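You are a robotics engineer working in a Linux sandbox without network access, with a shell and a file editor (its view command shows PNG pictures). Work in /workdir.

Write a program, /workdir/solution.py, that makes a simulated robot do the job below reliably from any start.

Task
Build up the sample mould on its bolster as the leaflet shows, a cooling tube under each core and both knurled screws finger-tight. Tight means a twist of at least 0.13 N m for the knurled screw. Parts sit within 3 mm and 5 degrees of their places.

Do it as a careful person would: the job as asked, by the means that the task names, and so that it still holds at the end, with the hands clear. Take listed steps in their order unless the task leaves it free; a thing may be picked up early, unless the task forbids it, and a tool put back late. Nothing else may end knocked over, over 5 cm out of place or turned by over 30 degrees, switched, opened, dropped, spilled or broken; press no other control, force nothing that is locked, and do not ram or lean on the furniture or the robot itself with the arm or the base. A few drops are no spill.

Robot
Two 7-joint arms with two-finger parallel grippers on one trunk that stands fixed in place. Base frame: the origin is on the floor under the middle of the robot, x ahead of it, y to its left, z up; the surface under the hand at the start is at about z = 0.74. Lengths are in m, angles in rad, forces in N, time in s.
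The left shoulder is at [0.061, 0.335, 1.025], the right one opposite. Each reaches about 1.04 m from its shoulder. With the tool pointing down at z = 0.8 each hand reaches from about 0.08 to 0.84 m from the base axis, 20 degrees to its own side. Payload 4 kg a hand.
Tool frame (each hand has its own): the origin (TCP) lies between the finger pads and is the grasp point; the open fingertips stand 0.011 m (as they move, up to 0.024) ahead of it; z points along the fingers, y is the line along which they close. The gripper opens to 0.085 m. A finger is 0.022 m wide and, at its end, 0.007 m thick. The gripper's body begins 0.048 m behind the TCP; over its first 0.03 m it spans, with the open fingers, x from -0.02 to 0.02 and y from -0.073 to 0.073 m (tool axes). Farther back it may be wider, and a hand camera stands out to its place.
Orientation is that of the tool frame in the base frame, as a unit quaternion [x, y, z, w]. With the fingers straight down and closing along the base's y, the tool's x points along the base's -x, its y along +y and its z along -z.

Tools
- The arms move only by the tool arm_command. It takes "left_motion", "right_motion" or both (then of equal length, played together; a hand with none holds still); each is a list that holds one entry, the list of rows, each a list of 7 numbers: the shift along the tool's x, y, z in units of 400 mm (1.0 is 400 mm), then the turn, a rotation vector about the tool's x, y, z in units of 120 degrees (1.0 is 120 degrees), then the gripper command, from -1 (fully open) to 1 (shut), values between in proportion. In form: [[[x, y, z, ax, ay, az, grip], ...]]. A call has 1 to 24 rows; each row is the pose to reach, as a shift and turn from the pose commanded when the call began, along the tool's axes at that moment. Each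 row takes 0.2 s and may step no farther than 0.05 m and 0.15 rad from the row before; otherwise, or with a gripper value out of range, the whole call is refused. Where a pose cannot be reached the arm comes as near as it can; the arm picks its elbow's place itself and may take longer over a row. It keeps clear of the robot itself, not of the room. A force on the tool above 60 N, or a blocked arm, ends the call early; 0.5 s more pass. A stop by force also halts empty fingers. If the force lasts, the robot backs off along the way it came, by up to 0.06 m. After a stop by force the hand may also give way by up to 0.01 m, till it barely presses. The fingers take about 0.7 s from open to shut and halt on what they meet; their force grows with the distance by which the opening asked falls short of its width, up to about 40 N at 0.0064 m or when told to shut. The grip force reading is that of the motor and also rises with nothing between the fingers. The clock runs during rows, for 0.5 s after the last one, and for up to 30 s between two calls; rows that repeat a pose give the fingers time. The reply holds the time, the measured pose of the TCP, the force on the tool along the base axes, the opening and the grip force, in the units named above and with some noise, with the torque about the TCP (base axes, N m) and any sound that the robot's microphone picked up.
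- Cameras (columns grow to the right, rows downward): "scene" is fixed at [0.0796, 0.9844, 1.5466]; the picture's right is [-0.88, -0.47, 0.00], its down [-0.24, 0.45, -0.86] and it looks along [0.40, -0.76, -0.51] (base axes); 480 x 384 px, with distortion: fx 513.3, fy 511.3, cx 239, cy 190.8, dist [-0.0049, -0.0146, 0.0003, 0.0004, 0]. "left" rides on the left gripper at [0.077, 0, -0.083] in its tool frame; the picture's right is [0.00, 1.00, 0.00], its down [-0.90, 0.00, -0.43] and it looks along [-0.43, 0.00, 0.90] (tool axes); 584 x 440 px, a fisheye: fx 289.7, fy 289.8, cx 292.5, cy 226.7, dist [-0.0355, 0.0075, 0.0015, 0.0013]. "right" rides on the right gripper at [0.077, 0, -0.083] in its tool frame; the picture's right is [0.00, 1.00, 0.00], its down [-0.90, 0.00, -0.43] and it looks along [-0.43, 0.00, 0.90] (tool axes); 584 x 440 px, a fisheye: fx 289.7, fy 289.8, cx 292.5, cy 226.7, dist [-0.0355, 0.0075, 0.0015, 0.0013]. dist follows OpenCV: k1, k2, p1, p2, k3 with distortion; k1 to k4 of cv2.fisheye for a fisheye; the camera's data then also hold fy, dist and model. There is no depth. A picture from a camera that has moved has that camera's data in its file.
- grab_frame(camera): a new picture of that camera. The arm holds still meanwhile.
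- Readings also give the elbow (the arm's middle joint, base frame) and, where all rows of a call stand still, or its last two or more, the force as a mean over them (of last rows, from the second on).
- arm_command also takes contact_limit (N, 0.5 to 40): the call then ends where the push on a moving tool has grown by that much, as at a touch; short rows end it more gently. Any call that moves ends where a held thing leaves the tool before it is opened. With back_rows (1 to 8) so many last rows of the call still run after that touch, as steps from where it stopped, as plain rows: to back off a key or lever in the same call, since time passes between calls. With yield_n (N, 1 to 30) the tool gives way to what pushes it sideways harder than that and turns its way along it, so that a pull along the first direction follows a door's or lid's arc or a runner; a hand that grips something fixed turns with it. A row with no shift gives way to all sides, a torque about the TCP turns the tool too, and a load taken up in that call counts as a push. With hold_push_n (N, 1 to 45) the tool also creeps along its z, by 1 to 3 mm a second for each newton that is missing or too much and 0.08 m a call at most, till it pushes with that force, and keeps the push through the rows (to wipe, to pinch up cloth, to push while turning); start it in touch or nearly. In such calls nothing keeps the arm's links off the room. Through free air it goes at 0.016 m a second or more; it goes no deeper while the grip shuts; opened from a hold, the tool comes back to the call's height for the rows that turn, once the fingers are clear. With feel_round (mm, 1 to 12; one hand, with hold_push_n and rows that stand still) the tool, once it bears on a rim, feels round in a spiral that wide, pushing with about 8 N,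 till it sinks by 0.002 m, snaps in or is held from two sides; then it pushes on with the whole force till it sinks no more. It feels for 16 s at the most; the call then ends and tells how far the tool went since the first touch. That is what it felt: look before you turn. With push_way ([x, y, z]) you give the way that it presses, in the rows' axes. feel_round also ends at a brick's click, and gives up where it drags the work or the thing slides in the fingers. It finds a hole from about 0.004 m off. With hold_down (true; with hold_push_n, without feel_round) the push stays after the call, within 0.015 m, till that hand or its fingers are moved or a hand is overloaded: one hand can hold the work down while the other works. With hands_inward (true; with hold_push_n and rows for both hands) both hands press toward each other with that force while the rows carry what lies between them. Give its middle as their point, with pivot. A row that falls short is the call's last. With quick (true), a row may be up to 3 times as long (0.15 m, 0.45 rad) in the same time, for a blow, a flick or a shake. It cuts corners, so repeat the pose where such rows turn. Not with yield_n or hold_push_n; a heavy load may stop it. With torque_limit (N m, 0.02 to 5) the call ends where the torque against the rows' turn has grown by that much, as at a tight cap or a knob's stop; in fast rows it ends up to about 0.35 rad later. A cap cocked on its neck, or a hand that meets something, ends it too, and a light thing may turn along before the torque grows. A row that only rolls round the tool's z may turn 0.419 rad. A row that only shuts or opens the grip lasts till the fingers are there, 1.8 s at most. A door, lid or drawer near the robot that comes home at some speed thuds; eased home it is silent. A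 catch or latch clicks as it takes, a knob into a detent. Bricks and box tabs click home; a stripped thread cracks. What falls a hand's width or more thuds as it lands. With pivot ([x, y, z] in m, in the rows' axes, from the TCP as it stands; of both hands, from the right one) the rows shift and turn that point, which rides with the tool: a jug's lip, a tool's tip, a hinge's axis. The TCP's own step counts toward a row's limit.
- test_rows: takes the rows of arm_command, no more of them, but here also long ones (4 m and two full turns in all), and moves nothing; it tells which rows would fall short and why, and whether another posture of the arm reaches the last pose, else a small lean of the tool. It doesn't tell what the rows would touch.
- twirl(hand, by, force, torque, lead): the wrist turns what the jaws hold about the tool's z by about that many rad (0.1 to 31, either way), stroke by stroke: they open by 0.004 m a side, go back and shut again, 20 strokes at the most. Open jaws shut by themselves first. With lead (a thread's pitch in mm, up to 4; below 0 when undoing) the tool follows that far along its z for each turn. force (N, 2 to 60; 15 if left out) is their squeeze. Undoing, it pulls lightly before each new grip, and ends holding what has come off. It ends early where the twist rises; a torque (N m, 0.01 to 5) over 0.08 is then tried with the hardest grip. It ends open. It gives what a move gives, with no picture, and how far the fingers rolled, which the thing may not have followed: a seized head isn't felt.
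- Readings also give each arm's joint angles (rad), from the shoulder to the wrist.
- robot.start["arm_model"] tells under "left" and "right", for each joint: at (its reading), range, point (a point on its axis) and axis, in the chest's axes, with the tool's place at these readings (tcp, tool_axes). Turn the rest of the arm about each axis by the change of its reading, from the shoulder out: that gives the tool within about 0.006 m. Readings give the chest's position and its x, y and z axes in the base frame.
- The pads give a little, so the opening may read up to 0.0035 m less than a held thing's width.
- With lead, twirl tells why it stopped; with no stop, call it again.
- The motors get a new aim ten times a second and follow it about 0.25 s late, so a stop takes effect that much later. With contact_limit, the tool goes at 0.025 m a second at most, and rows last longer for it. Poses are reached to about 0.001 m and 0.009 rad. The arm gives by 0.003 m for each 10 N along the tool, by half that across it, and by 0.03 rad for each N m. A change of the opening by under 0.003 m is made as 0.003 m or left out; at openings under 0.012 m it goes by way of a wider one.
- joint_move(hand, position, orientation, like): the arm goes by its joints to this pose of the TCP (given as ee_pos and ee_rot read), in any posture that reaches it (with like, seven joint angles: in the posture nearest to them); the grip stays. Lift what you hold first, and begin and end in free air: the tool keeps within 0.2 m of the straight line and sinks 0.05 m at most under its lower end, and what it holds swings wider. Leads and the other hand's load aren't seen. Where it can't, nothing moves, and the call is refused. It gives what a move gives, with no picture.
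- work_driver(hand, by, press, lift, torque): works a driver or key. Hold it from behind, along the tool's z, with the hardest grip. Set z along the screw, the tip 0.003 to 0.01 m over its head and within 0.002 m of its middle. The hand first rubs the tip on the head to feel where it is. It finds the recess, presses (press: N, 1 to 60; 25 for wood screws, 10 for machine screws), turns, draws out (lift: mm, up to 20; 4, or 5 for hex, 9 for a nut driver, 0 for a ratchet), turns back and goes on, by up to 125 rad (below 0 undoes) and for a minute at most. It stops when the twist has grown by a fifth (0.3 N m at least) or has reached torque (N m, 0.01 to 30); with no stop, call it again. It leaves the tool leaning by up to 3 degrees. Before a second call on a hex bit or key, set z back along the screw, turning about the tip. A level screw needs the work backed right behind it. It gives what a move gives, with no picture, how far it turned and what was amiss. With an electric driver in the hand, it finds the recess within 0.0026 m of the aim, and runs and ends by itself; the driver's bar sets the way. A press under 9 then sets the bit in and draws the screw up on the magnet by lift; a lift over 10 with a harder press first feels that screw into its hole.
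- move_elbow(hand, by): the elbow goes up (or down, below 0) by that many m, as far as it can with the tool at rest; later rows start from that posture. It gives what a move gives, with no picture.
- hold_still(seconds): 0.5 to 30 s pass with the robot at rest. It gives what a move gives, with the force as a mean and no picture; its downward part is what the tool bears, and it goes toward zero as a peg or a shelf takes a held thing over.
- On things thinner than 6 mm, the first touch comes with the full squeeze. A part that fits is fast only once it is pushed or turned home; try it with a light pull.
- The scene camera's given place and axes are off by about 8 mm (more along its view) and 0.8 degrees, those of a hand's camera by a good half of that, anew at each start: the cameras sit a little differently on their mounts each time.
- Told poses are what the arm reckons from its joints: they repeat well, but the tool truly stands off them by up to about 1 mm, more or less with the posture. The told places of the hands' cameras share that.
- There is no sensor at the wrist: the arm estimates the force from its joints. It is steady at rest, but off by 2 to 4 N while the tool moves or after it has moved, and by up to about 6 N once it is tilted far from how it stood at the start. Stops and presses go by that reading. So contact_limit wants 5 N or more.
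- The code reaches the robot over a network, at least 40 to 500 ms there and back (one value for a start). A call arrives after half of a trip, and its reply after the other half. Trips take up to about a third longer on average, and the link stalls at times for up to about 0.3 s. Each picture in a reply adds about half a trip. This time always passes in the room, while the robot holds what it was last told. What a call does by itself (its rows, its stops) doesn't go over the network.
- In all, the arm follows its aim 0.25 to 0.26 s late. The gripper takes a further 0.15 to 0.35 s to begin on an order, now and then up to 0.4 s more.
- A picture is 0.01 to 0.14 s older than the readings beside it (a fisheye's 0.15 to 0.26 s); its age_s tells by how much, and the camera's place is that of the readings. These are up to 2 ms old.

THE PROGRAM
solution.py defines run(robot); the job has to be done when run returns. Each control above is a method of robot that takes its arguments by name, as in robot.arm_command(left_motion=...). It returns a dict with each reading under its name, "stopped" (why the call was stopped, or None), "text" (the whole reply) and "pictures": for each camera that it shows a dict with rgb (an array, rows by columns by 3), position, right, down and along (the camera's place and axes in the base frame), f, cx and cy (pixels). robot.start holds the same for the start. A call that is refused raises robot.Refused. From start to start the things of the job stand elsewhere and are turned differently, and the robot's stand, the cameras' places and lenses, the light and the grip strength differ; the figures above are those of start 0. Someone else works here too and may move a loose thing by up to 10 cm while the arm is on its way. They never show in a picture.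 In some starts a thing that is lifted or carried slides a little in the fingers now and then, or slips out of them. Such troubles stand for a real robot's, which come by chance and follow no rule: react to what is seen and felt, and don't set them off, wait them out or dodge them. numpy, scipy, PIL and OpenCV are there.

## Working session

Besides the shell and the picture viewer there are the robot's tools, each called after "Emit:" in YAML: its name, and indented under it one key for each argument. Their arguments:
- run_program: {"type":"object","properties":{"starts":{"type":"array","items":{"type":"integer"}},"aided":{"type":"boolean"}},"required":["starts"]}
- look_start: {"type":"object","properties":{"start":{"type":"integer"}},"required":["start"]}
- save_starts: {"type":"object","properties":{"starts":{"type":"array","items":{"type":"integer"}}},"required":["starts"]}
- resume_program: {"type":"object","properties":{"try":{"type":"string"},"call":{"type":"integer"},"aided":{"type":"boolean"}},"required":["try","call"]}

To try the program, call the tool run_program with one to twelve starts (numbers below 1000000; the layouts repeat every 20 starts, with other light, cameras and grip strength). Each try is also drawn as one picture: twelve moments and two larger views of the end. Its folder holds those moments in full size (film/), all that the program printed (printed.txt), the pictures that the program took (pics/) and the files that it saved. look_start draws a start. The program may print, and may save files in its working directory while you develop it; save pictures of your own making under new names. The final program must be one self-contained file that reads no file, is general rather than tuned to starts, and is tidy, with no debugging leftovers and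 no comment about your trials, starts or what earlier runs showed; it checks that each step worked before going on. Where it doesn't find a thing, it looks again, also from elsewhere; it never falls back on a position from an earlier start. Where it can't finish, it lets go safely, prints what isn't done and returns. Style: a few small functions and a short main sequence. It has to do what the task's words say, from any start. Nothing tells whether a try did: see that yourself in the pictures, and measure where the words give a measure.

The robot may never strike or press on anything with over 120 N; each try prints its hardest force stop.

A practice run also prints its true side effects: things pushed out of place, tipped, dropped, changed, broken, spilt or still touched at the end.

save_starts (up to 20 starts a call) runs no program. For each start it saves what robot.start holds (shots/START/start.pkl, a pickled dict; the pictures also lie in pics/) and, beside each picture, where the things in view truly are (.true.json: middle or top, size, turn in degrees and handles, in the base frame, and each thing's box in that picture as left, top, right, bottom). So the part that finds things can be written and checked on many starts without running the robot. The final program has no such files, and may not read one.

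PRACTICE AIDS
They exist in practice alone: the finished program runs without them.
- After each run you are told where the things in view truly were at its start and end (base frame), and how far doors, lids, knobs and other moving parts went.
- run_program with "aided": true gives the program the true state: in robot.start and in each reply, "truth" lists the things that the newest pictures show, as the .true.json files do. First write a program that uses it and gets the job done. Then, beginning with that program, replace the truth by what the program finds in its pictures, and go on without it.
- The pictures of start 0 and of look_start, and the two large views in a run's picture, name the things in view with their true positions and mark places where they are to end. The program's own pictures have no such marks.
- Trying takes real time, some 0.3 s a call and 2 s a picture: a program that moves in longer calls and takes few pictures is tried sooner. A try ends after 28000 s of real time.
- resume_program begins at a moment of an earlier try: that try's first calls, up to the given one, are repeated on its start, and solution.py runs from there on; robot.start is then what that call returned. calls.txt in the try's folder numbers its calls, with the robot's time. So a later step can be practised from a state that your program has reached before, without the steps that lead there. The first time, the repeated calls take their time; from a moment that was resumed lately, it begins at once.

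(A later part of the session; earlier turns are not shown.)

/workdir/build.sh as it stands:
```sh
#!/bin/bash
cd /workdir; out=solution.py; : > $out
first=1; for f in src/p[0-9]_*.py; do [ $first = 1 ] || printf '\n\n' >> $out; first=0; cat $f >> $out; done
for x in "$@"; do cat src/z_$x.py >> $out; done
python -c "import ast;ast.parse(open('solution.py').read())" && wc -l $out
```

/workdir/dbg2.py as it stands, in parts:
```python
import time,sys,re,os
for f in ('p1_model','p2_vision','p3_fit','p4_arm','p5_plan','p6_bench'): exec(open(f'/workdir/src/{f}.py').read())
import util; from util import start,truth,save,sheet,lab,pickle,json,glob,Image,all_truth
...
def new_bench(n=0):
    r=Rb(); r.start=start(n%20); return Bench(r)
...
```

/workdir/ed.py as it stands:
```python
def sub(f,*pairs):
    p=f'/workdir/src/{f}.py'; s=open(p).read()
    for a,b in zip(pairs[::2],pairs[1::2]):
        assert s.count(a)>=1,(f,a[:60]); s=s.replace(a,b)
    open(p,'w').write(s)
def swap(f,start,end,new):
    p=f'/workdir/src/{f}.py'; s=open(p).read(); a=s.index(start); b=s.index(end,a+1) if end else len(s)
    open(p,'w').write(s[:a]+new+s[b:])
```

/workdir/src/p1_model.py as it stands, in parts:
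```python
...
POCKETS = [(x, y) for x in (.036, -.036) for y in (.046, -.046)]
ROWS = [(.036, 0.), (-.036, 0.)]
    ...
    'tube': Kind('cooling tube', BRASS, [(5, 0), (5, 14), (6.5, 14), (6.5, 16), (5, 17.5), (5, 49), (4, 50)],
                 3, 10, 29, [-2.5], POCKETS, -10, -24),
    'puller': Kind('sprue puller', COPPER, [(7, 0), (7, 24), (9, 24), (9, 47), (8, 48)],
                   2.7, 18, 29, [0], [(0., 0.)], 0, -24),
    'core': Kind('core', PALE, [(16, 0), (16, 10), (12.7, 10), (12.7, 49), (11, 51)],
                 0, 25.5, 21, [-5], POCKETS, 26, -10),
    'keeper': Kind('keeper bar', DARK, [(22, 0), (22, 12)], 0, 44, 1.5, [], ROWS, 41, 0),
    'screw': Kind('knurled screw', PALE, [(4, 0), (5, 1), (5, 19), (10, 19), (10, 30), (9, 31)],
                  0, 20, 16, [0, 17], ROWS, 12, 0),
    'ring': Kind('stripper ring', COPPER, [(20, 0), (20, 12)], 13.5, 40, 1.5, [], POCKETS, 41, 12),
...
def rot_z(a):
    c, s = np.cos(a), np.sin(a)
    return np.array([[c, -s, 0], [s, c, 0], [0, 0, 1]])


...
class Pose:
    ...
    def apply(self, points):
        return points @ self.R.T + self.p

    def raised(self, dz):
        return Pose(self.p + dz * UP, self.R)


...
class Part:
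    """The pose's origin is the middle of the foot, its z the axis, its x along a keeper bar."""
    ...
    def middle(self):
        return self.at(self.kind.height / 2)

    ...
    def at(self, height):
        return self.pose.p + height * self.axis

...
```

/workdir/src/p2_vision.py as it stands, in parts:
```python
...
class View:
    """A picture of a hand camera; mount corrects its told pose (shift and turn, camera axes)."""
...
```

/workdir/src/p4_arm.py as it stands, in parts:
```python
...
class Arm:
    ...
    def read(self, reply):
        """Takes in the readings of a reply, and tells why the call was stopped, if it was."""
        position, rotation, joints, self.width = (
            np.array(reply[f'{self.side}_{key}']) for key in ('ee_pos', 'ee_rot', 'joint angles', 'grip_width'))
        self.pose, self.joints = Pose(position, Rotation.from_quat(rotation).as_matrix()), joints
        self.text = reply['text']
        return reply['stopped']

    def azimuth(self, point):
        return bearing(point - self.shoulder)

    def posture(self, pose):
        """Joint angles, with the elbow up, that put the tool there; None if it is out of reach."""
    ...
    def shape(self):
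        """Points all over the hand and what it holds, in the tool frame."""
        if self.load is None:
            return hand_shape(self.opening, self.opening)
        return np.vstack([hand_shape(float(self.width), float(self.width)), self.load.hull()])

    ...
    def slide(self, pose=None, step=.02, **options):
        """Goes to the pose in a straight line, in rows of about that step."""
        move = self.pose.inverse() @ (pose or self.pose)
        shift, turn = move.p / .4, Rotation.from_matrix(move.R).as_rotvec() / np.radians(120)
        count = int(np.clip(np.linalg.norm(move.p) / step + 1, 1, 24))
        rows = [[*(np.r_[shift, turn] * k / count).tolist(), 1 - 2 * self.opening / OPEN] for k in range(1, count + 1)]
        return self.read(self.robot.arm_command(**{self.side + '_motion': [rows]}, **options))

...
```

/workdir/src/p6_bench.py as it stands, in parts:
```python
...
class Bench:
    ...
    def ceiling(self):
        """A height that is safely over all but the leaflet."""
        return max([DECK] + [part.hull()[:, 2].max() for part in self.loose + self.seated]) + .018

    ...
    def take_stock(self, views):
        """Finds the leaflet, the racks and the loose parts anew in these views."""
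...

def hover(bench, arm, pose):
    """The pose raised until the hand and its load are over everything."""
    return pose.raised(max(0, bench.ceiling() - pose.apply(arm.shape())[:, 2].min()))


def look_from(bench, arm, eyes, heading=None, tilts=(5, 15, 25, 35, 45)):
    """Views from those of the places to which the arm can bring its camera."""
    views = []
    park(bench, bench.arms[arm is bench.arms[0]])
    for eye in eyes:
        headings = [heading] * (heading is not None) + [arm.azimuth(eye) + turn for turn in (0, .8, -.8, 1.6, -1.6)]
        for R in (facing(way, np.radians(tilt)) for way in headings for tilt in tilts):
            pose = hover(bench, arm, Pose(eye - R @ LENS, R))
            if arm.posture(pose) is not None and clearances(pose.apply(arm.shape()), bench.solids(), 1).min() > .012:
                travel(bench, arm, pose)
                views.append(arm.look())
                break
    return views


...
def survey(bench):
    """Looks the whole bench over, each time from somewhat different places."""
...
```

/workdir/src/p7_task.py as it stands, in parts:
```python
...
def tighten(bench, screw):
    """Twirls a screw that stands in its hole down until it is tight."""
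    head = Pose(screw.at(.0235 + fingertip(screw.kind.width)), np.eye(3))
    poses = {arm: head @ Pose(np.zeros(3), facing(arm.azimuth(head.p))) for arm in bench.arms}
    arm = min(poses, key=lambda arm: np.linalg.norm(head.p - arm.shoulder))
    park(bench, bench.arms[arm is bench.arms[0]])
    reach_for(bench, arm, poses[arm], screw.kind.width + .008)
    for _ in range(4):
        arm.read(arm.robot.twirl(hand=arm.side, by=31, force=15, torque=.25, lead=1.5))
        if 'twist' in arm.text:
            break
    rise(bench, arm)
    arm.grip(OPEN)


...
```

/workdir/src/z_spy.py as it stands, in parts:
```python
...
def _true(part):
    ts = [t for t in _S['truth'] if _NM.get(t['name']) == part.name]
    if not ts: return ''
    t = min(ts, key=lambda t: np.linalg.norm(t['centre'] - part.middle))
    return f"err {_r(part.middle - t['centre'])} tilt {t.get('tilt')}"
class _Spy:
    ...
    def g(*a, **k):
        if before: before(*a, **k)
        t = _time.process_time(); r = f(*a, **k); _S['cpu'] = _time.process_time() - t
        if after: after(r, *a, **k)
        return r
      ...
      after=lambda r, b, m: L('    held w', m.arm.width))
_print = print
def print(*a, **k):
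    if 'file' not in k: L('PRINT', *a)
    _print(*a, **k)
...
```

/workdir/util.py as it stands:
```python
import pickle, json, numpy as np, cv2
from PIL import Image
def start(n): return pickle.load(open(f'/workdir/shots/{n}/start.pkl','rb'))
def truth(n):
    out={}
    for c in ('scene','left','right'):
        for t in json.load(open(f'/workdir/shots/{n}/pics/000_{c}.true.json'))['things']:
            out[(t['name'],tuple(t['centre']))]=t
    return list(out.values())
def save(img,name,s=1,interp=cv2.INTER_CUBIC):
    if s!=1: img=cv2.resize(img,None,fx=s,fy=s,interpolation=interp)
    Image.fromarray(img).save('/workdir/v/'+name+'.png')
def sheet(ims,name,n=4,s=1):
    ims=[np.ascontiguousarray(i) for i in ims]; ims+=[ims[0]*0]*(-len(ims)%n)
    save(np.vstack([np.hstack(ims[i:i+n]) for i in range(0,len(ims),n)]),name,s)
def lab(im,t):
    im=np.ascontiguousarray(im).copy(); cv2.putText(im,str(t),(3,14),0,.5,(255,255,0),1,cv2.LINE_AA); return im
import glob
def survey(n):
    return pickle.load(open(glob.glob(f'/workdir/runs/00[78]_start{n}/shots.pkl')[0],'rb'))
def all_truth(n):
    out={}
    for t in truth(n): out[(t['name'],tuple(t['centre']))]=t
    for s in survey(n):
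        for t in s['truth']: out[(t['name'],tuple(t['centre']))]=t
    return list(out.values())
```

```bash
cd /workdir; grep -v "contact_limit': 8\|held w" runs/012_start19/log.txt | sed -E "s/arm_command //; s/\{'contact_limit': 6\}/lower/; s/stopped in row [0-9]+ \((left|right) hand\): //; s/slope 90.0 //; s/(left|right) joints allow a turn about the tool's z of: \[[^]]*\]//; s/the force on the tool changed.*/TOUCH/" | cut -c1-330 | sed -n '4,200p' | grep -v "^\S* \S* PICK \(tube\|core\|ring\)"
```

```text
[111 193s] inspect tube shift [-0.1, -0.0, -1.0] edges [0.7, 0.69] err [-0.4, 0.4, -1.0] tilt 0
[119 211s]     l lower [605.8, 75.9, 831.6] F [1.6, -0.4, -1.0] w 0.0097 | TOUCH
[120 229s]     l {'hold_push_n': 12, 'feel_round': 4} [606.3, 75.1, 821.6] F [2.9, 0.2, 5.5] w 0.0101 | 
[120 229s]          the left tool went since the first touch: [0.0001, -0.0009, -0.0006]
[121 230s]     l lower [606.8, 75.0, 821.6] F [1.2, -0.1, -0.1] w 0.0101 | TOUCH
[130 239s] inspect tube shift [1.0, -0.4, -0.1] edges [0.74, 0.64] err [0.2, -0.3, -0.1] tilt 0
[136 246s] inspect tube shift [0.3, -0.0, -1.3] edges [0.69, 0.71] err [-0.2, -0.1, -1.3] tilt 0
[144 264s]     l lower [605.8, -15.9, 821.4] F [0.0, 0.8, 3.8] w 0.0097 | 
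[153 273s] inspect tube shift [0.5, 0.3, 0.5] edges [0.76, 0.65] err [-0.4, 0.4, 0.5] tilt 0
[159 281s] inspect tube shift [-0.5, -0.4, -0.7] edges [0.68, 0.69] err [0.3, 0.3, -0.7] tilt 0
[167 298s]     l lower [533.6, 76.5, 822.3] F [-1.8, -1.1, 1.4] w 0.0097 | TOUCH
[176 308s] inspect tube shift [0.6, -0.0, -0.0] edges [0.77, 0.64] err [-0.2, 0.0, -0.0] tilt 0
[182 314s] inspect tube shift [-0.6, 0.2, 0.2] edges [0.69, 0.69] err [0.2, 0.6, 0.2] tilt 0
[190 331s]     l lower [534.1, -16.2, 822.1] F [-3.0, 0.1, 4.2] w 0.0101 | 
[199 341s] inspect tube shift [0.4, 0.2, 0.6] edges [0.75, 0.64] err [-0.4, 0.3, 0.6] tilt 0
[205 346s] inspect puller shift [1.1, 0.0, 0.5] edges [0.7, 0.62] err [-0.5, -0.3, 0.5] tilt 0
[205 346s] PICK puller left cost 0.09 at [422.5, -120.3, 793.4] tilt 0.0 head -45.0 -> [569.2, 30.1, 821.4] 0.0 -30.0
[213 363s]     l lower [569.7, 29.5, 821.9] F [-1.2, 0.2, 4.1] w 0.0176 | 
[222 373s] inspect puller shift [0.5, 0.2, 1.0] edges [0.73, 0.66] err [-0.3, 0.3, 1.0] tilt 0
[228 379s] inspect core shift [-0.1, -0.2, -1.1] edges [0.61, 0.61] err [-0.1, 0.4, -1.6] tilt 0
[236 399s]     l lower [605.9, 76.2, 825.1] F [2.3, -2.8, 2.2] w 0.0259 | 
[245 409s] inspect core shift [0.4, 0.7, -1.5] edges [0.61, 0.5] err [-0.4, -0.2, -0.0] tilt 0
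[251 415s] inspect core shift [-0.4, 0.5, -1.0] edges [0.6, 0.59] err [0.3, -0.5, -1.5] tilt 0
[259 435s]     l lower [605.4, -15.8, 825.8] F [-0.4, -1.0, 3.3] w 0.0256 | 
[268 444s] inspect core shift [0.1, 0.4, -1.4] edges [0.65, 0.48] err [-0.8, 0.4, 0.1] tilt 0
[274 452s] inspect core shift [0.6, -0.3, -0.9] edges [0.6, 0.65] err [-0.1, -0.6, -1.4] tilt 0
[282 472s]     l lower [533.4, 76.3, 825.0] F [-0.4, -0.3, -0.4] w 0.0252 | 
[291 481s] inspect core shift [1.0, 0.4, -1.4] edges [0.62, 0.5] err [0.2, 0.5, 0.1] tilt 0
[297 487s] inspect core shift [0.7, 0.6, -1.0] edges [0.63, 0.57] err [0.0, -0.0, -1.5] tilt 0
[305 507s]     l lower [534.0, -15.9, 825.6] F [-0.3, 0.2, 2.6] w 0.0256 | 
[314 516s] inspect core shift [0.5, -0.0, -1.9] edges [0.64, 0.5] err [-0.3, 0.1, -0.4] tilt 0
[320 522s] inspect keeper shift [0.8, -0.3, 0.0] edges [0.61, 0.6] err [-0.6, -0.7, 0.0] tilt 0
[320 522s] PICK keeper left cost 0.60 at [650.8, 273.4, 765.4] tilt 12.0 head 3.0 -> [605.2, 4.6, 817.4] 12.0 -90.0
[328 546s]     l lower [606.2, 4.1, 817.3] F [-0.9, -0.5, -2.5] w 0.0439 | TOUCH
[337 554s] inspect keeper shift [0.6, -1.3, -0.2] edges [0.59, 0.62] err [-0.2, -1.2, -0.2] tilt 0
[344 569s] inspect keeper shift [0.7, 0.7, 0.5] edges [0.63, 0.52] err [-1.5, 0.6, 0.5] tilt 0
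[344 569s] PICK keeper right cost 0.63 at [529.1, -162.6, 765.4] tilt 12.0 head 3.0 -> [533.2, 4.7, 817.4] 12.0 90.0
[352 590s]     r lower [533.2, 4.6, 845.4] F [0.5, -1.5, -4.0] w 0.0439 | the force on the tool change
[353 594s]     r {'hold_push_n': 12, 'feel_round': 4} [532.9, 3.1, 817.8] F [0.0, 0.0, 2.9] w 0.0439 | it sank and bears again, or i
[353 594s]          the right tool went since the first touch: [-0.0002, -0.0012, -0.0266] it sank and bears again, or is held from two sides; the commanded pose is now the measured one
[354 595s]     r lower [532.9, 3.0, 817.8] F [0.4, 0.3, -1.4] w 0.0439 | TOUCH
[363 604s] inspect keeper shift [-1.3, 1.1, -0.5] edges [0.61, 0.61] err [-1.1, 1.2, -0.5] tilt 0
[369 612s] inspect screw shift [0.4, 0.2, -0.8] slope 1.6 edges [0.54, 0.6] 
[369 612s] PICK screw right cost 0.24 at [624.5, -270.9, 767.2] tilt 56.0 head 12.0 -> [605.2, 13.5, 834.5] 32.0 -90.0
[378 639s]     r lower [604.6, 13.7, 845.0] F [-1.2, 1.8, 0.1] w 0.0202 | TOUCH
[379 657s]     r {'hold_push_n': 12, 'feel_round': 4} [603.9, 12.6, 833.1] F [-4.6, -3.5, 11.8] w 0.0194 | 
[379 657s]          the right tool went since the first touch: [-0.001, -0.0005, -0.0013]
[380 658s]     r lower [603.9, 12.6, 833.0] F [-5.5, -3.1, 13.3] w 0.0194 | 
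[390 678s] inspect screw shift [-0.4, 0.1, -0.2] edges [0.77, 0.76] err [150.8, -156.9, 58.3] tilt 73
[395 757s]     twirl l {'by': 31, 'force': 15, 'torque': 0.25, 'lead': 1.5} [605.6, 30.4, 836.1] F [1.4, -1.0, 1.7] w 0.0295 | 
[395 757s]         fingers rolled: 15.708 strokes: 6
[396 810s]     twirl l {'by': 31, 'force': 15, 'torque': 0.25, 'lead': 1.5} [606.4, 30.3, 834.6] F [0.0, -2.9, -1.6] w 0.0295 | the twist at the wrist rose to the torque asked for
[396 810s]         fingers rolled: 8.762 strokes: 5 stopped: the twist at the wrist rose to the torque asked for
[405 832s] inspect screw shift [-0.3, -1.3, -1.8] slope 15.1 edges [0.61, 0.56] err [-1.3, -0.4, -0.8] tilt 73
[405 832s] PICK screw right cost 0.42 at [430.6, 188.1, 770.2] tilt 43.0 head -6.0 -> [533.2, 15.2, 834.5] 32.0 -90.0
[413 856s]     r lower [532.5, 14.8, 834.0] F [0.2, 1.6, 1.5] w 0.0202 | the force on the tool change
[422 867s] inspect screw shift [-0.6, -0.1, -0.0] edges [0.79, 0.75] err [-1.4, 0.0, 1.5] tilt 0
[427 949s]     twirl l {'by': 31, 'force': 15, 'torque': 0.25, 'lead': 1.5} [534.1, 29.8, 836.4] F [0.4, -0.1, 0.2] w 0.0295 | 
[427 949s]         fingers rolled: 15.882 strokes: 6
[428 1010s]     twirl l {'by': 31, 'force': 15, 'torque': 0.25, 'lead': 1.5} [533.5, 29.9, 835.3] F [0.4, -1.5, 0.7] w 0.0295 | the twist at the wrist rose to the torque asked for
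[428 1010s]         fingers rolled: 8.762 strokes: 6 stopped: the twist at the wrist rose to the torque asked for
[436 1023s] inspect ring shift [0.3, 0.4, -0.7] edges [0.76, 0.71] err [-0.6, 0.2, -0.7] tilt 0
[444 1044s]     l lower [606.0, 75.6, 828.8] F [-0.1, 0.4, 0.5] w 0.0396 | TOUCH
[453 1053s] inspect ring shift [0.4, -0.6, -0.7] edges [0.75, 0.75] err [-0.4, -0.6, -0.7] tilt 0
[460 1068s] inspect ring shift [0.0, 0.2, -0.3] edges [0.75, 0.74] err [-2.1, 1.2, -0.3] tilt 0
[468 1090s]     r lower [604.7, -16.6, 828.4] F [0.3, -1.9, 5.5] w 0.04 | 
[477 1098s] inspect ring shift [-0.5, 0.9, -0.3] edges [0.74, 0.76] err [-1.3, -0.0, -0.3] tilt 0
[483 1105s] inspect ring shift [0.3, 0.4, -1.1] edges [0.71, 0.74] err [-1.5, 1.0, -1.1] tilt 0
[491 1127s]     r lower [533.1, 75.9, 827.8] F [-1.4, -0.4, 3.5] w 0.0392 | 
[500 1136s] inspect ring shift [-0.4, 0.7, -0.4] edges [0.73, 0.74] err [-1.2, -0.2, -0.4] tilt 0
[506 1143s] inspect ring shift [0.0, -0.1, -0.0] edges [0.75, 0.74] err [-1.4, 0.3, -0.0] tilt 0
[514 1163s]     r lower [532.8, -15.8, 828.3] F [-1.4, 0.2, 5.1] w 0.04 | 
[523 1173s] inspect ring shift [-0.8, 0.6, -0.6] edges [0.72, 0.74] err [-1.7, -0.3, -0.6] tilt 0
[530 1189s] inspect thick shift [0.8, -0.1, 0.9] edges [0.66, 0.58] err [-0.7, 0.1, 0.9] tilt 0
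[530 1189s] PICK thick left cost 0.15 at [382.0, -260.0, 816.1] tilt 12.0 head -75.0 -> [612.8, 128.6, 844.1] 12.0 -30.0
[538 1207s]     l lower [613.7, 128.3, 844.0] F [-2.0, 0.1, 2.3] w 0.0202 | 
[547 1216s] inspect thick shift [0.4, -0.3, -0.5] edges [0.66, 0.51] err [-0.4, -0.2, -0.5] tilt 0
[554 1230s] inspect thin shift [0.1, -0.0, 2.2] edges [0.62, 0.63] err [-1.6, 1.3, 2.2] tilt 0
[554 1230s] PICK thin right cost 0.04 at [405.4, -427.7, 814.4] tilt 0.0 head -15.0 -> [521.1, -65.9, 842.4] 0.0 30.0
[562 1251s]     r lower [520.1, -66.4, 842.4] F [0.2, -2.8, 4.0] w 0.0158 | 
[571 1262s] inspect thin shift [-0.5, 0.1, -0.3] edges [0.64, 0.6] err [-1.4, 0.2, -0.3] tilt 0
```

View /workdir/runs/012_start19/film.png

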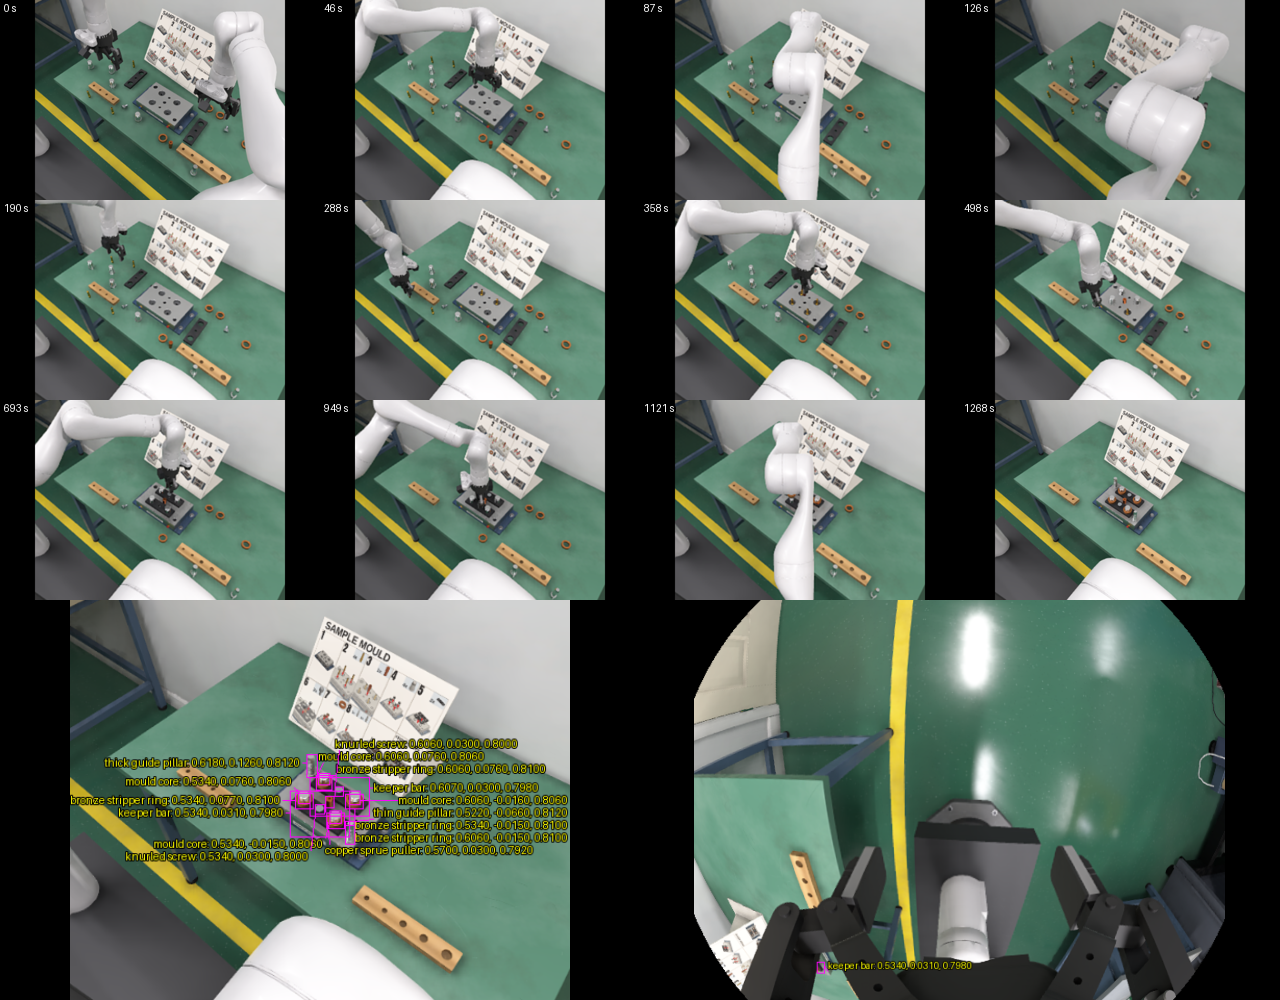

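```bash
cd /workdir && python - <<'E'
from ed import *
sub('p1_model',"[(16, 0), (16, 10), (12.7, 10), (12.7, 49), (11, 51)],\n                 0, 25.5, 21, [-5], POCKETS, 26, -10)","[(16, 0), (16, 12), (12.7, 12), (12.7, 49), (11, 51)],\n                 0, 25.5, 23, [-5], POCKETS, 26, -12)",
"3, 10, 29, [-2.5], POCKETS, -10, -24)","3, 10, 29, [-2.5], POCKETS, -12, -24)",
"[(4, 0), (5, 1), (5, 19), (10, 19), (10, 30), (9, 31)],\n                  0, 20, 16, [0, 17], ROWS, 12, 0)","[(4, 0), (5, 1), (5, 20), (10, 20), (10, 31), (9, 32)],\n                  0, 20, 17, [0, 17], ROWS, 12, -2)")
sub('p7_task','screw.at(.0235 +','screw.at(.0245 +')
swap('p6_bench','def hover','def look_from','''def hover(bench, arm, pose):
    """The pose raised until hand and load are over everything, and leaning if the arm is too short."""
    pose = pose.raised(max(0, bench.ceiling() - pose.apply(arm.shape())[:, 2].min()))
    if arm.posture(pose) is None:
        return Pose(pose.p, Rotation.from_rotvec(-.07 * rot_z(arm.azimuth(pose.p))[:, 1]).as_matrix() @ pose.R)
    return pose


''')
sub('z_spy',"_print = print\n",'''_hand = []
def _inhand(arm, tag):
    r = arm.robot.grab_frame(camera=arm.side); v = View(r['pictures'][arm.side], arm.mount)
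    p = Part(arm.load.name, arm.pose @ arm.load.pose); L('    in hand', tag, _true(p))
    _ev.append(dict(n=_S['n'], hand=(arm.pose.p, arm.pose.R, arm.width), part=(p.name, p.pose.p, p.pose.R), truth=_S['truth'], views=[dict(rgb=np.uint8(v.rgb), p=v.pose.p, R=v.pose.R, focal=v.focal, centre=v.centre, dist=v.dist)]))
_travel = travel
def travel(bench, arm, pose):
    _travel(bench, arm, pose)
    if arm.load is not None: arm.read(arm.robot.hold_still(seconds=.5)); _inhand(arm, 'over')
_print = print
''')
E
cat > t21.py <<'E'
exec(open('dbg2.py').read())
cal=pickle.load(open('cal.pkl','rb')); n=10
B=new_bench(n); B.bolster=cal[n,'left'][6:9]
_f=fit_edges; rec=[]
def fit_edges(g,v,s,*a,**k):
    r=_f(g,v,s,*a,**k); rec.append((g,r,v)); return r
_sp=spot_parts; col={}
def spot_parts(*a):
    r=_sp(*a); col.update({id(g):c for c,g in r}); return r
B.take_stock([View(s['pic'],cal[n,s['hand']][:6]) for s in util.survey(n) if s['tag']=='survey'])
for nm in ('thick','thin'):
    L=sorted([(col[id(g)]+2*r[1].mean(),col[id(g)],r,v) for g,r,v in rec if g.name==nm],key=lambda x:-x[0])[:3]
    for s,c,(p,e),v in L: print(nm,round(s,2),round(c,2),e.round(2),p.middle.round(3),p.lying,p in B.loose)
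print([t['centre'] for t in all_truth(n) if 'pillar' in t['name']], sorted({tuple(cal[k,'left'][6:8].round(2)) for k in range(20)})[-5:])
E
python t21.py; ./build.sh spy
```

```text
thick 1.97 0.81 [0.63 0.54 0.57] [ 0.709 -0.32   0.784] False True
thick 1.79 0.74 [0.54 0.56 0.47] [ 0.402 -0.117  0.784] False False
thick 0.97 0.42 [0.17 0.24 0.41] [0.776 0.548 0.784] False False
thin 2.19 0.85 [0.67 0.68 0.66] [ 0.403 -0.116  0.784] False True
thin 1.69 0.67 [0.5  0.49 0.54] [ 0.708 -0.318  0.784] False False
thin 1.01 0.46 [0.18 0.24 0.41] [0.775 0.545 0.784] False False
[[0.708, -0.318, 0.784], [0.403, -0.115, 0.784]] [(np.float64(0.57), np.float64(0.03)), (np.float64(0.62), np.float64(-0.12)), (np.float64(0.62), np.float64(-0.07)), (np.float64(0.62), np.float64(0.08)), (np.float64(0.67), np.float64(0.03))]
1156 solution.py
```

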